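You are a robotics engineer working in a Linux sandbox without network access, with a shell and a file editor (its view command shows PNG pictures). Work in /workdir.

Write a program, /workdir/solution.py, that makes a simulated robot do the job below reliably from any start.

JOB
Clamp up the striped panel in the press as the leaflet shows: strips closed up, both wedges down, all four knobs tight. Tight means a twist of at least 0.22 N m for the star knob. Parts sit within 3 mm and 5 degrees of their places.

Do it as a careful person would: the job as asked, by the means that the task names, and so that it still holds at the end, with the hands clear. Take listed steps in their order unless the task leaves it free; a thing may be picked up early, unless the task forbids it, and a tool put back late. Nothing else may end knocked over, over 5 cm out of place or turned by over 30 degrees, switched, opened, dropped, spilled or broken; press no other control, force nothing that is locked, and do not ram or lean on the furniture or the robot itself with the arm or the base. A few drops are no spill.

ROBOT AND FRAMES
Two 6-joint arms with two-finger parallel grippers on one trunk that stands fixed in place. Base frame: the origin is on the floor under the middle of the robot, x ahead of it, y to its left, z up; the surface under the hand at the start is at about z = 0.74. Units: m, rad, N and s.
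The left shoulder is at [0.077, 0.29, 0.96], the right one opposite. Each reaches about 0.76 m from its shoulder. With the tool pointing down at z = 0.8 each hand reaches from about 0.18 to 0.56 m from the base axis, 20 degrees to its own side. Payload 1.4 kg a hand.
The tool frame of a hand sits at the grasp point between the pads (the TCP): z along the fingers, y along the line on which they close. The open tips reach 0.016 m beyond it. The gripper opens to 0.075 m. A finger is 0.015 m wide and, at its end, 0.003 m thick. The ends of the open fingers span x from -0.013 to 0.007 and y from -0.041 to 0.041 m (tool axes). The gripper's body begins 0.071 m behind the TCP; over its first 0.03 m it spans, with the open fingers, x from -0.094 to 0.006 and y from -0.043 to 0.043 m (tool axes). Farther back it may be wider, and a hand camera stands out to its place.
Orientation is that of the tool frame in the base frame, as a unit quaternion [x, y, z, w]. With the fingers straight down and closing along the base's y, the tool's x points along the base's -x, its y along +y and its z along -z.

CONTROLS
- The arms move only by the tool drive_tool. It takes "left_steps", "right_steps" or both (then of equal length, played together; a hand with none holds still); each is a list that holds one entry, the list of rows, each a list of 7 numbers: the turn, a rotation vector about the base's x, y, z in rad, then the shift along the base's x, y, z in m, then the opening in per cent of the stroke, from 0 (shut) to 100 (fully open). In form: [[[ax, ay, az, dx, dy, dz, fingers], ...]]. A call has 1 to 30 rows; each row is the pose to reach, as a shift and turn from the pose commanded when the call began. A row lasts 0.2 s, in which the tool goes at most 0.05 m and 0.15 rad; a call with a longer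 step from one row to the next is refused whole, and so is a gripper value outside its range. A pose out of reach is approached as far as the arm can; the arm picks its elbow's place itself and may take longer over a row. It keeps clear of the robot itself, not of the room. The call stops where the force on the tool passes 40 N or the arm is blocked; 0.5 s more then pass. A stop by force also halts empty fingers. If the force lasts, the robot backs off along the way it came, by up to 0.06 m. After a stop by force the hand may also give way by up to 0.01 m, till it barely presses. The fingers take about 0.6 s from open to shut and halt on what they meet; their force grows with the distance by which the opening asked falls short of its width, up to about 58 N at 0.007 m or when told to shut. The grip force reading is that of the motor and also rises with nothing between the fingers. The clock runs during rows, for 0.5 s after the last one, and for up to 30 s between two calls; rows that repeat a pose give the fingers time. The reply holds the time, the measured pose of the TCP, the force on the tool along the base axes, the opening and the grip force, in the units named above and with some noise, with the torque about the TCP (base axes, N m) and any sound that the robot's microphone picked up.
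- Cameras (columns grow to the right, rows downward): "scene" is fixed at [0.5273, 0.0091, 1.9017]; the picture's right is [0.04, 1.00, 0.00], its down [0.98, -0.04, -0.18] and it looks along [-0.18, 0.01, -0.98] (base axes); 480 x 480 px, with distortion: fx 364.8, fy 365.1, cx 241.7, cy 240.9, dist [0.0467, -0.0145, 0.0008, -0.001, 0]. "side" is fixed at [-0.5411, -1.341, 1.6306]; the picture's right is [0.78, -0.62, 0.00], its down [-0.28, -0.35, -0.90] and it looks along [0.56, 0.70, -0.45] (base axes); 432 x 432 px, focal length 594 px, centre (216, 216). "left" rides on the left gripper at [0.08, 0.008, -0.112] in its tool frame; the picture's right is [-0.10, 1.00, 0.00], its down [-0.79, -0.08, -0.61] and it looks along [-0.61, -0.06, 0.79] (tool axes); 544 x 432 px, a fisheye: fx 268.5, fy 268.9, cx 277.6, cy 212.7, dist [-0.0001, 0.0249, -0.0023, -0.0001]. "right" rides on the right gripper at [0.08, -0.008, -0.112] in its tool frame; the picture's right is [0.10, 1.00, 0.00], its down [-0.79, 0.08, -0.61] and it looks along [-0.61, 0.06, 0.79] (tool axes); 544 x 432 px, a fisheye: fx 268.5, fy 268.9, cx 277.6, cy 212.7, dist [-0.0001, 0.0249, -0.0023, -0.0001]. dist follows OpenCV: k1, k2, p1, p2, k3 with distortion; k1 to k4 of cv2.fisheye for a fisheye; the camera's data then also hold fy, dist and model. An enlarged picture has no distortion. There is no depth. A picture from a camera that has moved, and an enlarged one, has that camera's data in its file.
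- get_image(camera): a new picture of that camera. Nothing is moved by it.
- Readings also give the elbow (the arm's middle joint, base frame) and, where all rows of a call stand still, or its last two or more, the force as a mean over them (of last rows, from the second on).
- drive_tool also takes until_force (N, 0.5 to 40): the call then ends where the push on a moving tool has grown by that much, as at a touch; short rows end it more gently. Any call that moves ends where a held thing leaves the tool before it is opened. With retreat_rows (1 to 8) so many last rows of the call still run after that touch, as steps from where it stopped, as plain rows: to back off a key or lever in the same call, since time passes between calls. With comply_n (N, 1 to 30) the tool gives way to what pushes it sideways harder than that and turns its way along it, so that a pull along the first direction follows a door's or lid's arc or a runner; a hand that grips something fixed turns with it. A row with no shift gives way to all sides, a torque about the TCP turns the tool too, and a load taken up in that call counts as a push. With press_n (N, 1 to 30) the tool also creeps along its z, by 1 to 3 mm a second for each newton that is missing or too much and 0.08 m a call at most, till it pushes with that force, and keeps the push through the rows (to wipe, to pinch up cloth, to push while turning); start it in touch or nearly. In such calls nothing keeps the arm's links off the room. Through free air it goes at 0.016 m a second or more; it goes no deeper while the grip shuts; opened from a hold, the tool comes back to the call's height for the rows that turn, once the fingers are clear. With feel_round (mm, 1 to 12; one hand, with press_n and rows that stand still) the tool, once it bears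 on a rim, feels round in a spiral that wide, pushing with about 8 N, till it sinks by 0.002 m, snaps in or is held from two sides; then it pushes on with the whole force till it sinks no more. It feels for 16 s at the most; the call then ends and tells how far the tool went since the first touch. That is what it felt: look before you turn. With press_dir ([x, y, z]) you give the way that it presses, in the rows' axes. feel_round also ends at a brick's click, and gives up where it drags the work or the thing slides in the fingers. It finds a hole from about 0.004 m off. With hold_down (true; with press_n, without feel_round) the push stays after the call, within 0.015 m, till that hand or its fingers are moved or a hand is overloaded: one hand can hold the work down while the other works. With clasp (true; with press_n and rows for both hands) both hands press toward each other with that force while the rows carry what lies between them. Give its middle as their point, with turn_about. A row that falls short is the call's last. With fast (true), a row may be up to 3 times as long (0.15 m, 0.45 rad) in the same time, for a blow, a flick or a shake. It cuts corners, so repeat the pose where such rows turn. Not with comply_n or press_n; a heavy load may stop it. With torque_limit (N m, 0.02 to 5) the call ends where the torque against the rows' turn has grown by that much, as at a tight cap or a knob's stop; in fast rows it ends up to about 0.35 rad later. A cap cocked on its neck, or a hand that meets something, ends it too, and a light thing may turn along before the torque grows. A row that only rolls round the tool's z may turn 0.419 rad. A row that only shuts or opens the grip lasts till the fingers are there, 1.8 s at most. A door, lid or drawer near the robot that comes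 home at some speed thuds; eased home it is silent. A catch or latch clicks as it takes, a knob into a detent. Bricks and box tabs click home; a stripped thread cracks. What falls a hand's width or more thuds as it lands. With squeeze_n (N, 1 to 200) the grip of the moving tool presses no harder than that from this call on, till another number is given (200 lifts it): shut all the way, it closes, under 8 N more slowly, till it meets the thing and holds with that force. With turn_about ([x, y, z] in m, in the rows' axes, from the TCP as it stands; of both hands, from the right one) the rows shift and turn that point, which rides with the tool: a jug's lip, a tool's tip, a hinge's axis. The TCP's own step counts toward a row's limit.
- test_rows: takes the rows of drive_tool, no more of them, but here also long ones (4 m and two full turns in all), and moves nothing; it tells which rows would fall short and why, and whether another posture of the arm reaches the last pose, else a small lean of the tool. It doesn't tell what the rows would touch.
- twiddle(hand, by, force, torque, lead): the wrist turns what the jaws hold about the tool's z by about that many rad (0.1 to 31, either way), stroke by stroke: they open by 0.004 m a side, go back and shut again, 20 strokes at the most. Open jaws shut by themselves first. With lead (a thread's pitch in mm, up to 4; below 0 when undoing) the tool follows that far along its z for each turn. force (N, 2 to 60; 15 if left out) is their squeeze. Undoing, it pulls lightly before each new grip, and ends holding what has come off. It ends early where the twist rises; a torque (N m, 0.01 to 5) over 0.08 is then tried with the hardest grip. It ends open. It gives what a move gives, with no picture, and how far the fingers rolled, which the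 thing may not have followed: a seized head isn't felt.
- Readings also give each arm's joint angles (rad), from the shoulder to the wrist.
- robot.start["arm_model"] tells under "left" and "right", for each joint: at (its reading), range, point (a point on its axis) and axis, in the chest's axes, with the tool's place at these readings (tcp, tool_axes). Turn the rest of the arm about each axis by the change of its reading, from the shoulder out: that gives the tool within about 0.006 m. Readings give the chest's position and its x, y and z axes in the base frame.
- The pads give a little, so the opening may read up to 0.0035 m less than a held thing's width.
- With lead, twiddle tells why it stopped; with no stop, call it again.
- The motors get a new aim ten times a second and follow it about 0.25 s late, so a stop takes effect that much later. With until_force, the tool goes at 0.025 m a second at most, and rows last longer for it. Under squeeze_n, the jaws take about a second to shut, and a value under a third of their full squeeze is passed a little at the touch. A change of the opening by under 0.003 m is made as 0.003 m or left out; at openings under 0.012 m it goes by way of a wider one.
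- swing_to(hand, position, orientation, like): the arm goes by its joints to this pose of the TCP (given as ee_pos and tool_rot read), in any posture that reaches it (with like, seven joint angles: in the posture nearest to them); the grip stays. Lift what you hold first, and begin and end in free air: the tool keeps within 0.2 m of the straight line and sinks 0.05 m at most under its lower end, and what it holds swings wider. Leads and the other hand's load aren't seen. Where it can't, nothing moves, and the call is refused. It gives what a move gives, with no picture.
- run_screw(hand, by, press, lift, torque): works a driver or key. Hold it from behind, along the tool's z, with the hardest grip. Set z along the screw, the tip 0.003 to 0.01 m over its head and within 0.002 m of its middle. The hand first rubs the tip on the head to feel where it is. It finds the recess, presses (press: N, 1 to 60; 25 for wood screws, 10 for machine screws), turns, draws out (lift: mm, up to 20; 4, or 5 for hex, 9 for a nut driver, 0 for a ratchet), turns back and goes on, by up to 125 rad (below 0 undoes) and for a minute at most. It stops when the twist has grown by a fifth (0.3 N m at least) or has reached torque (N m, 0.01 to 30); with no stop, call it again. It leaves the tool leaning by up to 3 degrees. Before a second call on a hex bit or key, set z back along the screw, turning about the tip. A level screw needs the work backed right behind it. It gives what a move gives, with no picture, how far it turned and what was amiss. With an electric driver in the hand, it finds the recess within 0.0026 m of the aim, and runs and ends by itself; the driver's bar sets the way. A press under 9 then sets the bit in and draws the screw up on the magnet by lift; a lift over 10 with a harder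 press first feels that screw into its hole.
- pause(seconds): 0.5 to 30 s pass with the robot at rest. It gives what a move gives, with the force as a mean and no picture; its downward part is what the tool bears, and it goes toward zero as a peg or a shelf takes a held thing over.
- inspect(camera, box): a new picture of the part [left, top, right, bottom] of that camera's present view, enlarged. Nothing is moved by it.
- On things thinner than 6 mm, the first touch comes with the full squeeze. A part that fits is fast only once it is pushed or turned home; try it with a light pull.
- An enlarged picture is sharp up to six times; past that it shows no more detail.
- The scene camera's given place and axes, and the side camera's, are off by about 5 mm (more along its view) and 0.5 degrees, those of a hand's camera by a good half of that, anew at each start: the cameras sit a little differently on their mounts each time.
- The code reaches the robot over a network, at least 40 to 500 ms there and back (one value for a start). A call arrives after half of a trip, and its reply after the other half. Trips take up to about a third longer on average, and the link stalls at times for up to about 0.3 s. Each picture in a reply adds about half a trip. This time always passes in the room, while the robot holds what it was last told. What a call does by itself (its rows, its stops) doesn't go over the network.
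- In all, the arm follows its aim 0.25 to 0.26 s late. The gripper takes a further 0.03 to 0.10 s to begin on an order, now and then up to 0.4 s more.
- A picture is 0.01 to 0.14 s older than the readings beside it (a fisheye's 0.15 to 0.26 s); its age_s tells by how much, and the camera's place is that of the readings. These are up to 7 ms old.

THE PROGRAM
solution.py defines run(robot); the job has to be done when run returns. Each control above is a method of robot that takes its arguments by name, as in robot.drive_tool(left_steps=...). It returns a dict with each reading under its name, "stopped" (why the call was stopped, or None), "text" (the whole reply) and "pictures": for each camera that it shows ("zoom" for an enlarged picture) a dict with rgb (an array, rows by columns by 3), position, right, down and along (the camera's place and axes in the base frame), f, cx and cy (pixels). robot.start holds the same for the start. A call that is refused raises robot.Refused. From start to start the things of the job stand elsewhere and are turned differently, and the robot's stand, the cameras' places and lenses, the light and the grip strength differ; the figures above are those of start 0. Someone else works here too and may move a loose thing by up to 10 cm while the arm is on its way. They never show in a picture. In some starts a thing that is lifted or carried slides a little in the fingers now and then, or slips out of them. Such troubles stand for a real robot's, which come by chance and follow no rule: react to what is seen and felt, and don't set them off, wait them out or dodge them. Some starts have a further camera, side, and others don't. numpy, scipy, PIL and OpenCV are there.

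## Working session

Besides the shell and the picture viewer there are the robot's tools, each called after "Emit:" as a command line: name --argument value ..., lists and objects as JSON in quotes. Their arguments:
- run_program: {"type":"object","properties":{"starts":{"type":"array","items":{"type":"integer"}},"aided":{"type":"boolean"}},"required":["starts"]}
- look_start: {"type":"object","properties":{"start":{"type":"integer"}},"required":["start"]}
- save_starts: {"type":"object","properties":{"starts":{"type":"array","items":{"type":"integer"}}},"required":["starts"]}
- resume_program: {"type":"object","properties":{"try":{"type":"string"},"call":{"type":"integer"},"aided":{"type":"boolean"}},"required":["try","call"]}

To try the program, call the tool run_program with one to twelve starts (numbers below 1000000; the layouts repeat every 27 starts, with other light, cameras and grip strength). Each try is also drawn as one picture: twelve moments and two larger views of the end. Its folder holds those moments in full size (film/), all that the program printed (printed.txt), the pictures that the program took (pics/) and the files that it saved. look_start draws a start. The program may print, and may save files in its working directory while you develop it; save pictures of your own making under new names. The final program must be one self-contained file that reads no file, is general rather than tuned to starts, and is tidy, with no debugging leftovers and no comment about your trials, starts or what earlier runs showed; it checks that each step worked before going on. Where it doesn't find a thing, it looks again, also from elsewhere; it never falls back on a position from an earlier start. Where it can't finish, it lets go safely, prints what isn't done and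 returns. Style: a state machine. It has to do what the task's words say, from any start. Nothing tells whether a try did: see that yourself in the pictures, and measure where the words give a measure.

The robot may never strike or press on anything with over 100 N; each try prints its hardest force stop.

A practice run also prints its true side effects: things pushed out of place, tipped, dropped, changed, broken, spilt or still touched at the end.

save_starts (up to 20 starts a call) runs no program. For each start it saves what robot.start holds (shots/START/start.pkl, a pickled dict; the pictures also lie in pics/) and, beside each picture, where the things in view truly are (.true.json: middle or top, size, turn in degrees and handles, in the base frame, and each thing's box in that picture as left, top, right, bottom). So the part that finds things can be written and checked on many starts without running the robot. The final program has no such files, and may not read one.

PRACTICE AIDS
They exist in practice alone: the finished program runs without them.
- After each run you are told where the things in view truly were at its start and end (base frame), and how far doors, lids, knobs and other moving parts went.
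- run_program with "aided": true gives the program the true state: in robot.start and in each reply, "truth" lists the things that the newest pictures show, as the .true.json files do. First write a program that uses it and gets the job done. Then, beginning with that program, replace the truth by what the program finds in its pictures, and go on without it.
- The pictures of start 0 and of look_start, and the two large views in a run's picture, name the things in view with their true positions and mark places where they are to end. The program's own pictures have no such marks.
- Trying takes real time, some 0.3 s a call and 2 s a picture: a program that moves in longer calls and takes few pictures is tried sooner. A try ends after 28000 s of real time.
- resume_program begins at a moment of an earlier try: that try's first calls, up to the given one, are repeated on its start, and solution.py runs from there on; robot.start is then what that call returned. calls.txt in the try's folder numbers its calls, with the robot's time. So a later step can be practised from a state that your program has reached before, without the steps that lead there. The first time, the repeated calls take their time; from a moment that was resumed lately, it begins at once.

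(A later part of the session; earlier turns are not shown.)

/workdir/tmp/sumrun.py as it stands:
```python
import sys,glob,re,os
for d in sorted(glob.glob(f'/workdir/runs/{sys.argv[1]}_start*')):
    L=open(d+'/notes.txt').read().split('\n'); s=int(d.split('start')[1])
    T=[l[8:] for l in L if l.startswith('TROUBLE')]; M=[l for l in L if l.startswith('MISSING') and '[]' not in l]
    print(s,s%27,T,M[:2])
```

Emit:
run_program --starts '[312,313,314,315,316,318,325,329,335,317]' --aided true

```text
start 312: the program ran to its end; ended at 2086 s after 1141 calls; force stops 0; side effects: none; picture: runs/059_start312/film.png
truly, at the start (base frame, m): wide ash strip middle [0.485, 0.4, 0.749], turned -4.0 degrees; narrow walnut strip middle [0.359, 0.479, 0.749], turned -2.0 degrees; narrow ash strip middle [0.417, -0.1, 0.749], turned 0.0 degrees; wide walnut strip middle [0.478, -0.183, 0.749], turned 6.0 degrees; narrow ash strip middle [0.415, 0.336, 0.749], turned -1.0 degrees; narrow walnut strip middle [0.411, 0.266, 0.749], turned 10.0 degrees; wide ash strip middle [0.416, 0.534, 0.749], turned -177.0 degrees; press wedge middle [0.648, -0.067, 0.763], turned -162.0 degrees; oak clamping bar middle [0.598, -0.278, 0.75], turned -89.0 degrees; press wedge middle [0.592, -0.082, 0.763], turned -75.0 degrees; oak clamping bar middle [0.37, -0.437, 0.75], turned -76.0 degrees; star knob middle [0.313, -0.274, 0.751], turned -91.0 degrees; star knob middle [0.292, -0.175, 0.751], turned -89.0 degrees; star knob middle [0.677, -0.137, 0.751], turned 100.0 degrees; star knob middle [0.607, -0.367, 0.751], turned 140.0 degrees; model divider middle [0.345, -0.523, 0.8], turned -90.0 degrees
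truly, at the end (base frame, m): wide ash strip middle [0.555, 0.08, 0.781], turned -90.0 degrees; narrow walnut strip middle [0.527, 0.081, 0.781], turned -90.0 degrees; narrow ash strip middle [0.45, 0.079, 0.781], turned -90.0 degrees; wide walnut strip middle [0.477, 0.08, 0.781], turned 90.0 degrees; narrow ash strip middle [0.504, 0.08, 0.781], turned -90.0 degrees; narrow walnut strip middle [0.427, 0.081, 0.781], turned -90.0 degrees; wide ash strip middle [0.399, 0.08, 0.781], turned 90.0 degrees; press wedge middle [0.367, 0.181, 0.784], turned -90.0 degrees; oak clamping bar middle [0.465, 0.025, 0.8], turned -90.0 degrees; press wedge middle [0.367, -0.021, 0.784], turned -90.0 degrees; oak clamping bar middle [0.465, 0.134, 0.8], turned -90.0 degrees; star knob middle [0.586, 0.135, 0.821], turned -117.0 degrees; star knob middle [0.586, 0.025, 0.821], turned -120.0 degrees; star knob middle [0.344, 0.135, 0.821], turned 168.0 degrees; star knob middle [0.344, 0.025, 0.821], turned 145.0 degrees; model divider middle [0.345, -0.523, 0.8], turned -90.0 degrees
done: strips closed up, both wedges down, all four knobs tight

start 313: the program ran to its end; ended at 3305 s after 1921 calls; force stops 0; side effects: none; picture: runs/059_start313/film.png
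truly, at the start (base frame, m): wide ash strip middle [0.534, 0.246, 0.749], turned 1.0 degrees; narrow walnut strip middle [0.635, 0.323, 0.749], turned 177.0 degrees; narrow ash strip middle [0.561, -0.282, 0.749], turned -3.0 degrees; wide walnut strip middle [0.507, -0.338, 0.749], turned 1.0 degrees; narrow ash strip middle [0.508, 0.189, 0.749], turned -3.0 degrees; narrow walnut strip middle [0.623, 0.115, 0.749], turned -175.0 degrees; wide ash strip middle [0.48, 0.398, 0.749], turned 180.0 degrees; press wedge middle [0.75, -0.149, 0.763], turned 171.0 degrees; oak clamping bar middle [0.578, -0.397, 0.75], turned -91.0 degrees; press wedge middle [0.395, -0.141, 0.763], turned 83.0 degrees; oak clamping bar middle [0.551, -0.461, 0.75], turned -93.0 degrees; star knob middle [0.705, -0.594, 0.751], turned 164.0 degrees; star knob middle [0.36, -0.244, 0.751], turned 104.0 degrees; star knob middle [0.45, -0.591, 0.751], turned 45.0 degrees; star knob middle [0.619, -0.553, 0.751], turned -5.0 degrees; model divider middle [0.445, -0.673, 0.8], turned -90.0 degrees
truly, at the end (base frame, m): wide ash strip middle [0.655, -0.069, 0.781], turned -90.0 degrees; narrow walnut strip middle [0.627, -0.07, 0.781], turned 90.0 degrees; narrow ash strip middle [0.604, -0.069, 0.781], turned 90.0 degrees; wide walnut strip middle [0.577, -0.07, 0.781], turned 90.0 degrees; narrow ash strip middle [0.55, -0.07, 0.781], turned -90.0 degrees; narrow walnut strip middle [0.527, -0.071, 0.781], turned 90.0 degrees; wide ash strip middle [0.499, -0.07, 0.781], turned 90.0 degrees; press wedge middle [0.467, 0.03, 0.784], turned -90.0 degrees; oak clamping bar middle [0.565, -0.015, 0.8], turned -90.0 degrees; press wedge middle [0.467, -0.17, 0.783], turned -90.0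 degrees; oak clamping bar middle [0.566, -0.125, 0.8], turned -90.0 degrees; star knob middle [0.444, -0.015, 0.821], turned 158.0 degrees; star knob middle [0.686, -0.015, 0.821], turned -30.0 degrees; star knob middle [0.444, -0.125, 0.821], turned 30.0 degrees; star knob middle [0.686, -0.125, 0.821], turned -65.0 degrees
done: strips closed up, both wedges down, all four knobs tight

start 314: the program ran to its end; ended at 2100 s after 1089 calls; force stops 0; side effects: none; picture: runs/059_start314/film.png
truly, at the start (base frame, m): wide ash strip middle [0.428, 0.242, 0.749], turned -3.0 degrees; narrow walnut strip middle [0.477, 0.328, 0.749], turned 8.0 degrees; narrow ash strip middle [0.45, -0.243, 0.749], turned -1.0 degrees; wide walnut strip middle [0.482, -0.326, 0.749], turned 5.0 degrees; narrow ash strip middle [0.44, 0.178, 0.749], turned -5.0 degrees; narrow walnut strip middle [0.507, 0.12, 0.749], turned 177.0 degrees; wide ash strip middle [0.429, 0.391, 0.749], turned -177.0 degrees; press wedge middle [0.622, -0.4, 0.763], turned 81.0 degrees; oak clamping bar middle [0.445, -0.401, 0.75], turned -89.0 degrees; press wedge middle [0.285, -0.22, 0.763], turned 20.0 degrees; oak clamping bar middle [0.435, -0.444, 0.75], turned -90.0 degrees; star knob middle [0.396, -0.54, 0.751], turned -78.0 degrees; star knob middle [0.719, -0.425, 0.751], turned 82.0 degrees; star knob middle [0.559, -0.5, 0.751], turned -95.0 degrees; star knob middle [0.257, -0.484, 0.751], turned 92.0 degrees; model divider middle [0.345, -0.673, 0.8], turned -90.0 degrees
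truly, at the end (base frame, m): wide ash strip middle [0.555, -0.069, 0.781], turned -90.0 degrees; narrow walnut strip middle [0.427, -0.069, 0.781], turned -90.0 degrees; narrow ash strip middle [0.504, -0.07, 0.781], turned 90.0 degrees; wide walnut strip middle [0.477, -0.07, 0.781], turned 90.0 degrees; narrow ash strip middle [0.45, -0.069, 0.781], turned -90.0 degrees; narrow walnut strip middle [0.527, -0.069, 0.781], turned 90.0 degrees; wide ash strip middle [0.399, -0.071, 0.781], turned 90.0 degrees; press wedge middle [0.367, 0.03, 0.784], turned -90.0 degrees; oak clamping bar middle [0.465, -0.125, 0.8], turned -90.0 degrees; press wedge middle [0.367, -0.169, 0.783], turned -90.0 degrees; oak clamping bar middle [0.466, -0.014, 0.8], turned -90.0 degrees; star knob middle [0.586, -0.125, 0.821], turned -43.0 degrees; star knob middle [0.344, -0.015, 0.821], turned 147.0 degrees; star knob middle [0.586, -0.015, 0.821], turned -104.0 degrees; star knob middle [0.344, -0.125, 0.821], turned -168.0 degrees; model divider middle [0.345, -0.673, 0.8], turned -90.0 degrees
done: strips closed up, both wedges down, all four knobs tight

start 315: the program ran to its end; ended at 2145 s after 1222 calls; force stops 0; side effects: none; picture: runs/059_start315/film.png
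truly, at the start (base frame, m): wide ash strip middle [0.425, 0.396, 0.749], turned 0.0 degrees; narrow walnut strip middle [0.533, 0.476, 0.749], turned -161.0 degrees; narrow ash strip middle [0.431, -0.095, 0.749], turned -3.0 degrees; wide walnut strip middle [0.419, -0.163, 0.749], turned 3.0 degrees; narrow ash strip middle [0.466, 0.331, 0.749], turned 8.0 degrees; narrow walnut strip middle [0.438, 0.266, 0.749], turned -2.0 degrees; wide ash strip middle [0.422, 0.5, 0.749], turned -168.0 degrees; press wedge middle [0.624, 0.104, 0.763], turned -133.0 degrees; oak clamping bar middle [0.253, -0.091, 0.75], turned 1.0 degrees; press wedge middle [0.738, -0.155, 0.763], turned 47.0 degrees; oak clamping bar middle [0.545, -0.409, 0.75], turned -96.0 degrees; star knob middle [0.334, -0.443, 0.751], turned 43.0 degrees; star knob middle [0.414, -0.331, 0.751], turned 69.0 degrees; star knob middle [0.644, -0.093, 0.751], turned 82.0 degrees; star knob middle [0.626, -0.155, 0.751], turned -6.0 degrees; model divider middle [0.345, -0.523, 0.8], turned -90.0 degrees
truly, at the end (base frame, m): wide ash strip middle [0.555, 0.081, 0.781], turned -90.0 degrees; narrow walnut strip middle [0.427, 0.079, 0.781], turned 90.0 degrees; narrow ash strip middle [0.45, 0.079, 0.781], turned -90.0 degrees; wide walnut strip middle [0.477, 0.079, 0.781], turned 90.0 degrees; narrow ash strip middle [0.504, 0.08, 0.781], turned -90.0 degrees; narrow walnut strip middle [0.527, 0.08, 0.781], turned -90.0 degrees; wide ash strip middle [0.399, 0.079, 0.781], turned 90.0 degrees; press wedge middle [0.367, 0.18, 0.784], turned -90.0 degrees; oak clamping bar middle [0.464, 0.025, 0.8], turned 90.0 degrees; press wedge middle [0.367, -0.02, 0.783], turned -90.0 degrees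; oak clamping bar middle [0.464, 0.135, 0.8], turned -90.0 degrees; star knob middle [0.586, 0.025, 0.821], turned 69.0 degrees; star knob middle [0.586, 0.135, 0.821], turned 81.0 degrees; star knob middle [0.344, 0.135, 0.821], turned 39.0 degrees; star knob middle [0.344, 0.025, 0.821], turned -31.0 degrees; model divider middle [0.345, -0.523, 0.8], turned -90.0 degrees
done: strips closed up, both wedges down, all four knobs tight

start 316: the program ran to its end; ended at 2229 s after 1229 calls; force stops 0; side effects: none; picture: runs/059_start316/film.png
truly, at the start (base frame, m): wide ash strip middle [0.448, 0.239, 0.749], turned 3.0 degrees; narrow walnut strip middle [0.633, 0.31, 0.749], turned 2.0 degrees; narrow ash strip middle [0.471, -0.25, 0.749], turned 3.0 degrees; wide walnut strip middle [0.494, -0.316, 0.749], turned -1.0 degrees; narrow ash strip middle [0.482, 0.185, 0.749], turned 0.0 degrees; narrow walnut strip middle [0.516, 0.12, 0.749], turned -2.0 degrees; wide ash strip middle [0.42, 0.389, 0.749], turned -174.0 degrees; press wedge middle [0.587, -0.564, 0.763], turned 39.0 degrees; oak clamping bar middle [0.455, -0.388, 0.75], turned -84.0 degrees; press wedge middle [0.63, -0.26, 0.763], turned 14.0 degrees; oak clamping bar middle [0.501, -0.452, 0.75], turned -88.0 degrees; star knob middle [0.428, -0.572, 0.751], turned 99.0 degrees; star knob middle [0.352, -0.583, 0.751], turned 164.0 degrees; star knob middle [0.502, -0.549, 0.751], turned 69.0 degrees; star knob middle [0.757, -0.318, 0.751], turned 64.0 degrees
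truly, at the end (base frame, m): wide ash strip middle [0.605, -0.07, 0.781], turned -90.0 degrees; narrow walnut strip middle [0.577, -0.07, 0.781], turned -90.0 degrees; narrow ash strip middle [0.554, -0.07, 0.781], turned 90.0 degrees; wide walnut strip middle [0.527, -0.07, 0.781], turned 90.0 degrees; narrow ash strip middle [0.5, -0.069, 0.781], turned -90.0 degrees; narrow walnut strip middle [0.477, -0.069, 0.781], turned -90.0 degrees; wide ash strip middle [0.449, -0.07, 0.781], turned 90.0 degrees; press wedge middle [0.417, -0.169, 0.785], turned -90.0 degrees; oak clamping bar middle [0.516, -0.015, 0.8], turned -90.0 degrees; press wedge middle [0.417, 0.03, 0.784], turned -90.0 degrees; oak clamping bar middle [0.516, -0.125, 0.8], turned -90.0 degrees; star knob middle [0.636, -0.125, 0.821], turned 128.0 degrees; star knob middle [0.394, -0.125, 0.821], turned 143.0 degrees; star knob middle [0.636, -0.015, 0.821], turned 39.0 degrees; star knob middle [0.394, -0.015, 0.821], turned 72.0 degrees; model divider middle [0.395, -0.673, 0.8], turned -90.0 degrees
done: strips closed up, both wedges down, all four knobs tight

start 318: the program ran to its end; ended at 2150 s after 1165 calls; force stops 0; side effects: none; picture: runs/059_start318/film.png
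truly, at the start (base frame, m): wide ash strip middle [0.41, 0.36, 0.749], turned 4.0 degrees; narrow walnut strip middle [0.395, 0.502, 0.749], turned -179.0 degrees; narrow ash strip middle [0.394, -0.166, 0.749], turned 1.0 degrees; wide walnut strip middle [0.44, -0.483, 0.749], turned -9.0 degrees; narrow ash strip middle [0.384, 0.297, 0.749], turned -2.0 degrees; narrow walnut strip middle [0.36, 0.229, 0.749], turned -6.0 degrees; wide ash strip middle [0.44, 0.443, 0.749], turned -178.0 degrees; press wedge middle [0.661, -0.312, 0.763], turned -98.0 degrees; oak clamping bar middle [0.39, -0.283, 0.75], turned -90.0 degrees; press wedge middle [0.609, -0.104, 0.763], turned 67.0 degrees; oak clamping bar middle [0.428, -0.329, 0.75], turned 90.0 degrees; star knob middle [0.251, -0.374, 0.751], turned -174.0 degrees; star knob middle [0.236, 0.037, 0.751], turned 164.0 degrees; star knob middle [0.531, -0.226, 0.751], turned 149.0 degrees; star knob middle [0.249, -0.499, 0.751], turned -109.0 degrees; model divider middle [0.295, -0.573, 0.8], turned -90.0 degrees
truly, at the end (base frame, m): wide ash strip middle [0.505, 0.03, 0.781], turned -90.0 degrees; narrow walnut strip middle [0.377, 0.03, 0.781], turned 90.0 degrees; narrow ash strip middle [0.454, 0.031, 0.781], turned 90.0 degrees; wide walnut strip middle [0.427, 0.03, 0.781], turned 90.0 degrees; narrow ash strip middle [0.4, 0.03, 0.781], turned -90.0 degrees; narrow walnut strip middle [0.477, 0.03, 0.781], turned -90.0 degrees; wide ash strip middle [0.349, 0.029, 0.781], turned 90.0 degrees; press wedge middle [0.317, -0.07, 0.783], turned -90.0 degrees; oak clamping bar middle [0.415, 0.086, 0.8], turned -90.0 degrees; press wedge middle [0.317, 0.13, 0.784], turned -90.0 degrees;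 oak clamping bar middle [0.415, -0.024, 0.8], turned 90.0 degrees; star knob middle [0.294, -0.025, 0.821], turned -77.0 degrees; star knob middle [0.294, 0.085, 0.821], turned -102.0 degrees; star knob middle [0.536, -0.025, 0.821], turned 90.0 degrees; star knob middle [0.536, 0.085, 0.821], turned -23.0 degrees; model divider middle [0.295, -0.573, 0.8], turned -90.0 degrees
done: strips closed up, both wedges down, all four knobs tight

start 325: the program ran to its end; ended at 2258 s after 1207 calls; force stops 0; side effects: none; picture: runs/059_start325/film.png
truly, at the start (base frame, m): wide ash strip middle [0.425, 0.296, 0.749], turned 0.0 degrees; narrow walnut strip middle [0.519, 0.476, 0.749], turned -21.0 degrees; narrow ash strip middle [0.439, -0.21, 0.749], turned 0.0 degrees; wide walnut strip middle [0.425, -0.271, 0.749], turned -1.0 degrees; narrow ash strip middle [0.432, 0.235, 0.749], turned 0.0 degrees; narrow walnut strip middle [0.536, 0.139, 0.749], turned -1.0 degrees; wide ash strip middle [0.425, 0.419, 0.749], turned -180.0 degrees; press wedge middle [0.462, -0.444, 0.763], turned 127.0 degrees; oak clamping bar middle [0.435, -0.336, 0.75], turned -90.0 degrees; press wedge middle [0.604, -0.327, 0.763], turned -109.0 degrees; oak clamping bar middle [0.435, -0.394, 0.75], turned -90.0 degrees; star knob middle [0.283, -0.495, 0.751], turned 73.0 degrees; star knob middle [0.458, -0.523, 0.751], turned -1.0 degrees; star knob middle [0.567, -0.481, 0.751], turned 94.0 degrees; star knob middle [0.375, -0.463, 0.751], turned -10.0 degrees; model divider middle [0.345, -0.623, 0.8], turned -90.0 degrees
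truly, at the end (base frame, m): wide ash strip middle [0.555, -0.019, 0.781], turned -90.0 degrees; narrow walnut strip middle [0.527, -0.02, 0.781], turned -90.0 degrees; narrow ash strip middle [0.504, -0.019, 0.781], turned 90.0 degrees; wide walnut strip middle [0.477, -0.021, 0.781], turned 90.0 degrees; narrow ash strip middle [0.45, -0.02, 0.781], turned -90.0 degrees; narrow walnut strip middle [0.427, -0.021, 0.781], turned -90.0 degrees; wide ash strip middle [0.399, -0.02, 0.781], turned 90.0 degrees; press wedge middle [0.367, 0.081, 0.783], turned -90.0 degrees; oak clamping bar middle [0.466, 0.035, 0.8], turned -90.0 degrees; press wedge middle [0.367, -0.119, 0.784], turned -90.0 degrees; oak clamping bar middle [0.466, -0.074, 0.8], turned -90.0 degrees; star knob middle [0.586, 0.035, 0.821], turned 27.0 degrees; star knob middle [0.344, 0.035, 0.821], turned 4.0 degrees; star knob middle [0.344, -0.075, 0.821], turned -168.0 degrees; star knob middle [0.586, -0.075, 0.821], turned 34.0 degrees; model divider middle [0.345, -0.623, 0.8], turned -90.0 degrees
done: strips closed up, both wedges down, all four knobs tight

start 329: the program ran to its end; ended at 1998 s after 1136 calls; force stops 0; side effects: none; picture: runs/059_start329/film.png
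truly, at the start (base frame, m): wide ash strip middle [0.42, 0.236, 0.749], turned -1.0 degrees; narrow walnut strip middle [0.445, 0.296, 0.749], turned -176.0 degrees; narrow ash strip middle [0.432, -0.259, 0.749], turned 5.0 degrees; wide walnut strip middle [0.42, -0.328, 0.749], turned -2.0 degrees; narrow ash strip middle [0.432, 0.185, 0.749], turned 0.0 degrees; narrow walnut strip middle [0.386, 0.131, 0.749], turned 5.0 degrees; wide ash strip middle [0.399, 0.391, 0.749], turned 177.0 degrees; press wedge middle [0.599, -0.292, 0.763], turned -133.0 degrees; oak clamping bar middle [0.491, -0.383, 0.75], turned -90.0 degrees; press wedge middle [0.782, -0.308, 0.763], turned 73.0 degrees; oak clamping bar middle [0.422, -0.49, 0.75], turned -79.0 degrees; star knob middle [0.253, -0.235, 0.751], turned -101.0 degrees; star knob middle [0.284, -0.411, 0.751], turned -119.0 degrees; star knob middle [0.368, -0.579, 0.751], turned 47.0 degrees; star knob middle [0.536, -0.577, 0.751], turned -14.0 degrees; model divider middle [0.345, -0.673, 0.8], turned -90.0 degrees
truly, at the end (base frame, m): wide ash strip middle [0.555, -0.07, 0.781], turned -90.0 degrees; narrow walnut strip middle [0.427, -0.07, 0.781], turned 90.0 degrees; narrow ash strip middle [0.504, -0.069, 0.781], turned 90.0 degrees; wide walnut strip middle [0.477, -0.07, 0.781], turned 90.0 degrees; narrow ash strip middle [0.45, -0.07, 0.781], turned -90.0 degrees; narrow walnut strip middle [0.527, -0.07, 0.781], turned 90.0 degrees; wide ash strip middle [0.399, -0.071, 0.781], turned 90.0 degrees; press wedge middle [0.367, -0.17, 0.784], turned -90.0 degrees; oak clamping bar middle [0.465, -0.124, 0.8], turned -90.0 degrees; press wedge middle [0.367, 0.03, 0.785], turned -90.0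 degrees; oak clamping bar middle [0.466, -0.014, 0.8], turned -90.0 degrees; star knob middle [0.344, -0.015, 0.821], turned -141.0 degrees; star knob middle [0.344, -0.125, 0.821], turned -83.0 degrees; star knob middle [0.586, -0.125, 0.821], turned 40.0 degrees; star knob middle [0.586, -0.015, 0.821], turned -57.0 degrees; model divider middle [0.345, -0.673, 0.8], turned -90.0 degrees
done: strips closed up, both wedges down, all four knobs tight

start 335: the program ran to its end; ended at 2393 s after 1308 calls; force stops 0; side effects: none; picture: runs/059_start335/film.png
truly, at the start (base frame, m): wide ash strip middle [0.42, 0.4, 0.749], turned 5.0 degrees; narrow walnut strip middle [0.479, 0.49, 0.749], turned 176.0 degrees; narrow ash strip middle [0.48, -0.098, 0.749], turned 2.0 degrees; wide walnut strip middle [0.444, -0.168, 0.749], turned -1.0 degrees; narrow ash strip middle [0.457, 0.338, 0.749], turned -2.0 degrees; narrow walnut strip middle [0.473, 0.268, 0.749], turned -2.0 degrees; wide ash strip middle [0.472, 0.542, 0.749], turned -175.0 degrees; press wedge middle [0.33, -0.01, 0.763], turned -38.0 degrees; oak clamping bar middle [0.435, -0.247, 0.75], turned -88.0 degrees; press wedge middle [0.535, -0.412, 0.763], turned 163.0 degrees; oak clamping bar middle [0.484, -0.3, 0.75], turned -87.0 degrees; star knob middle [0.407, -0.36, 0.751], turned 177.0 degrees; star knob middle [0.472, -0.371, 0.751], turned 87.0 degrees; star knob middle [0.728, -0.321, 0.751], turned -49.0 degrees; star knob middle [0.804, -0.228, 0.751], turned -115.0 degrees; model divider middle [0.395, -0.523, 0.8], turned -90.0 degrees
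truly, at the end (base frame, m): wide ash strip middle [0.605, 0.08, 0.781], turned -90.0 degrees; narrow walnut strip middle [0.477, 0.081, 0.781], turned 90.0 degrees; narrow ash strip middle [0.5, 0.079, 0.781], turned 90.0 degrees; wide walnut strip middle [0.527, 0.079, 0.781], turned 90.0 degrees; narrow ash strip middle [0.554, 0.08, 0.781], turned -90.0 degrees; narrow walnut strip middle [0.577, 0.08, 0.781], turned -90.0 degrees; wide ash strip middle [0.449, 0.079, 0.781], turned 90.0 degrees; press wedge middle [0.417, -0.019, 0.783], turned -90.0 degrees; oak clamping bar middle [0.516, 0.135, 0.8], turned -90.0 degrees; press wedge middle [0.417, 0.18, 0.784], turned -90.0 degrees; oak clamping bar middle [0.514, 0.025, 0.8], turned -90.0 degrees; star knob middle [0.636, 0.135, 0.821], turned 147.0 degrees; star knob middle [0.636, 0.025, 0.821], turned 62.0 degrees; star knob middle [0.394, 0.025, 0.821], turned -95.0 degrees; star knob middle [0.394, 0.135, 0.821], turned -149.0 degrees; model divider middle [0.395, -0.523, 0.8], turned -90.0 degrees
done: strips closed up, both wedges down, all four knobs tight

start 317: the program ran to its end; ended at 2408 s after 1290 calls; force stops 0; side effects: none; picture: runs/059_start317/film.png
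truly, at the start (base frame, m): wide ash strip middle [0.454, 0.29, 0.749], turned -3.0 degrees; narrow walnut strip middle [0.403, 0.368, 0.749], turned -9.0 degrees; narrow ash strip middle [0.476, -0.201, 0.749], turned -1.0 degrees; wide walnut strip middle [0.458, -0.277, 0.749], turned -4.0 degrees; narrow ash strip middle [0.505, 0.229, 0.749], turned 1.0 degrees; narrow walnut strip middle [0.437, 0.165, 0.749], turned -4.0 degrees; wide ash strip middle [0.425, 0.421, 0.749], turned 179.0 degrees; press wedge middle [0.341, -0.151, 0.763], turned -168.0 degrees; oak clamping bar middle [0.53, -0.341, 0.75], turned -88.0 degrees; press wedge middle [0.691, -0.181, 0.763], turned -49.0 degrees; oak clamping bar middle [0.493, -0.401, 0.75], turned -92.0 degrees; star knob middle [0.636, -0.498, 0.751], turned -113.0 degrees; star knob middle [0.304, -0.338, 0.751], turned 177.0 degrees; star knob middle [0.385, -0.529, 0.751], turned -146.0 degrees; star knob middle [0.569, -0.509, 0.751], turned 47.0 degrees; model divider middle [0.395, -0.623, 0.8], turned -90.0 degrees
truly, at the end (base frame, m): wide ash strip middle [0.605, -0.02, 0.781], turned -90.0 degrees; narrow walnut strip middle [0.477, -0.02, 0.781], turned -90.0 degrees; narrow ash strip middle [0.554, -0.019, 0.781], turned 90.0 degrees; wide walnut strip middle [0.527, -0.02, 0.781], turned 90.0 degrees; narrow ash strip middle [0.5, -0.02, 0.781], turned -90.0 degrees; narrow walnut strip middle [0.577, -0.019, 0.781], turned -90.0 degrees; wide ash strip middle [0.449, -0.021, 0.781], turned 90.0 degrees; press wedge middle [0.417, -0.12, 0.784], turned -90.0 degrees; oak clamping bar middle [0.515, 0.036, 0.8], turned -90.0 degrees; press wedge middle [0.417, 0.08, 0.783], turned -90.0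 degrees; oak clamping bar middle [0.514, -0.075, 0.8], turned -90.0 degrees; star knob middle [0.636, -0.075, 0.821], turned 180.0 degrees; star knob middle [0.394, -0.075, 0.821], turned 140.0 degrees; star knob middle [0.394, 0.035, 0.821], turned 144.0 degrees; star knob middle [0.636, 0.035, 0.821], turned 41.0 degrees; model divider middle [0.395, -0.623, 0.8], turned -90.0 degrees
done: strips closed up, both wedges down, all four knobs tight
```

```bash
cd /workdir && python tmp/sumrun.py 059 | cut -c1-220 | head -120; cp -r src tmp/src_v7
```

```text
312 15 ['the left arm stopped: stopped in row 3 (left hand): the held thing left the tool; the commanded pose is now the measured one'] []
313 16 ['a narrow walnut has been moved'] []
314 17 [] []
315 18 [] []
316 19 [] []
317 20 ['a narrow ash has been moved'] []
318 21 [] []
325 1 ['a narrow ash has been moved'] []
329 5 [] []
335 11 [] []
```

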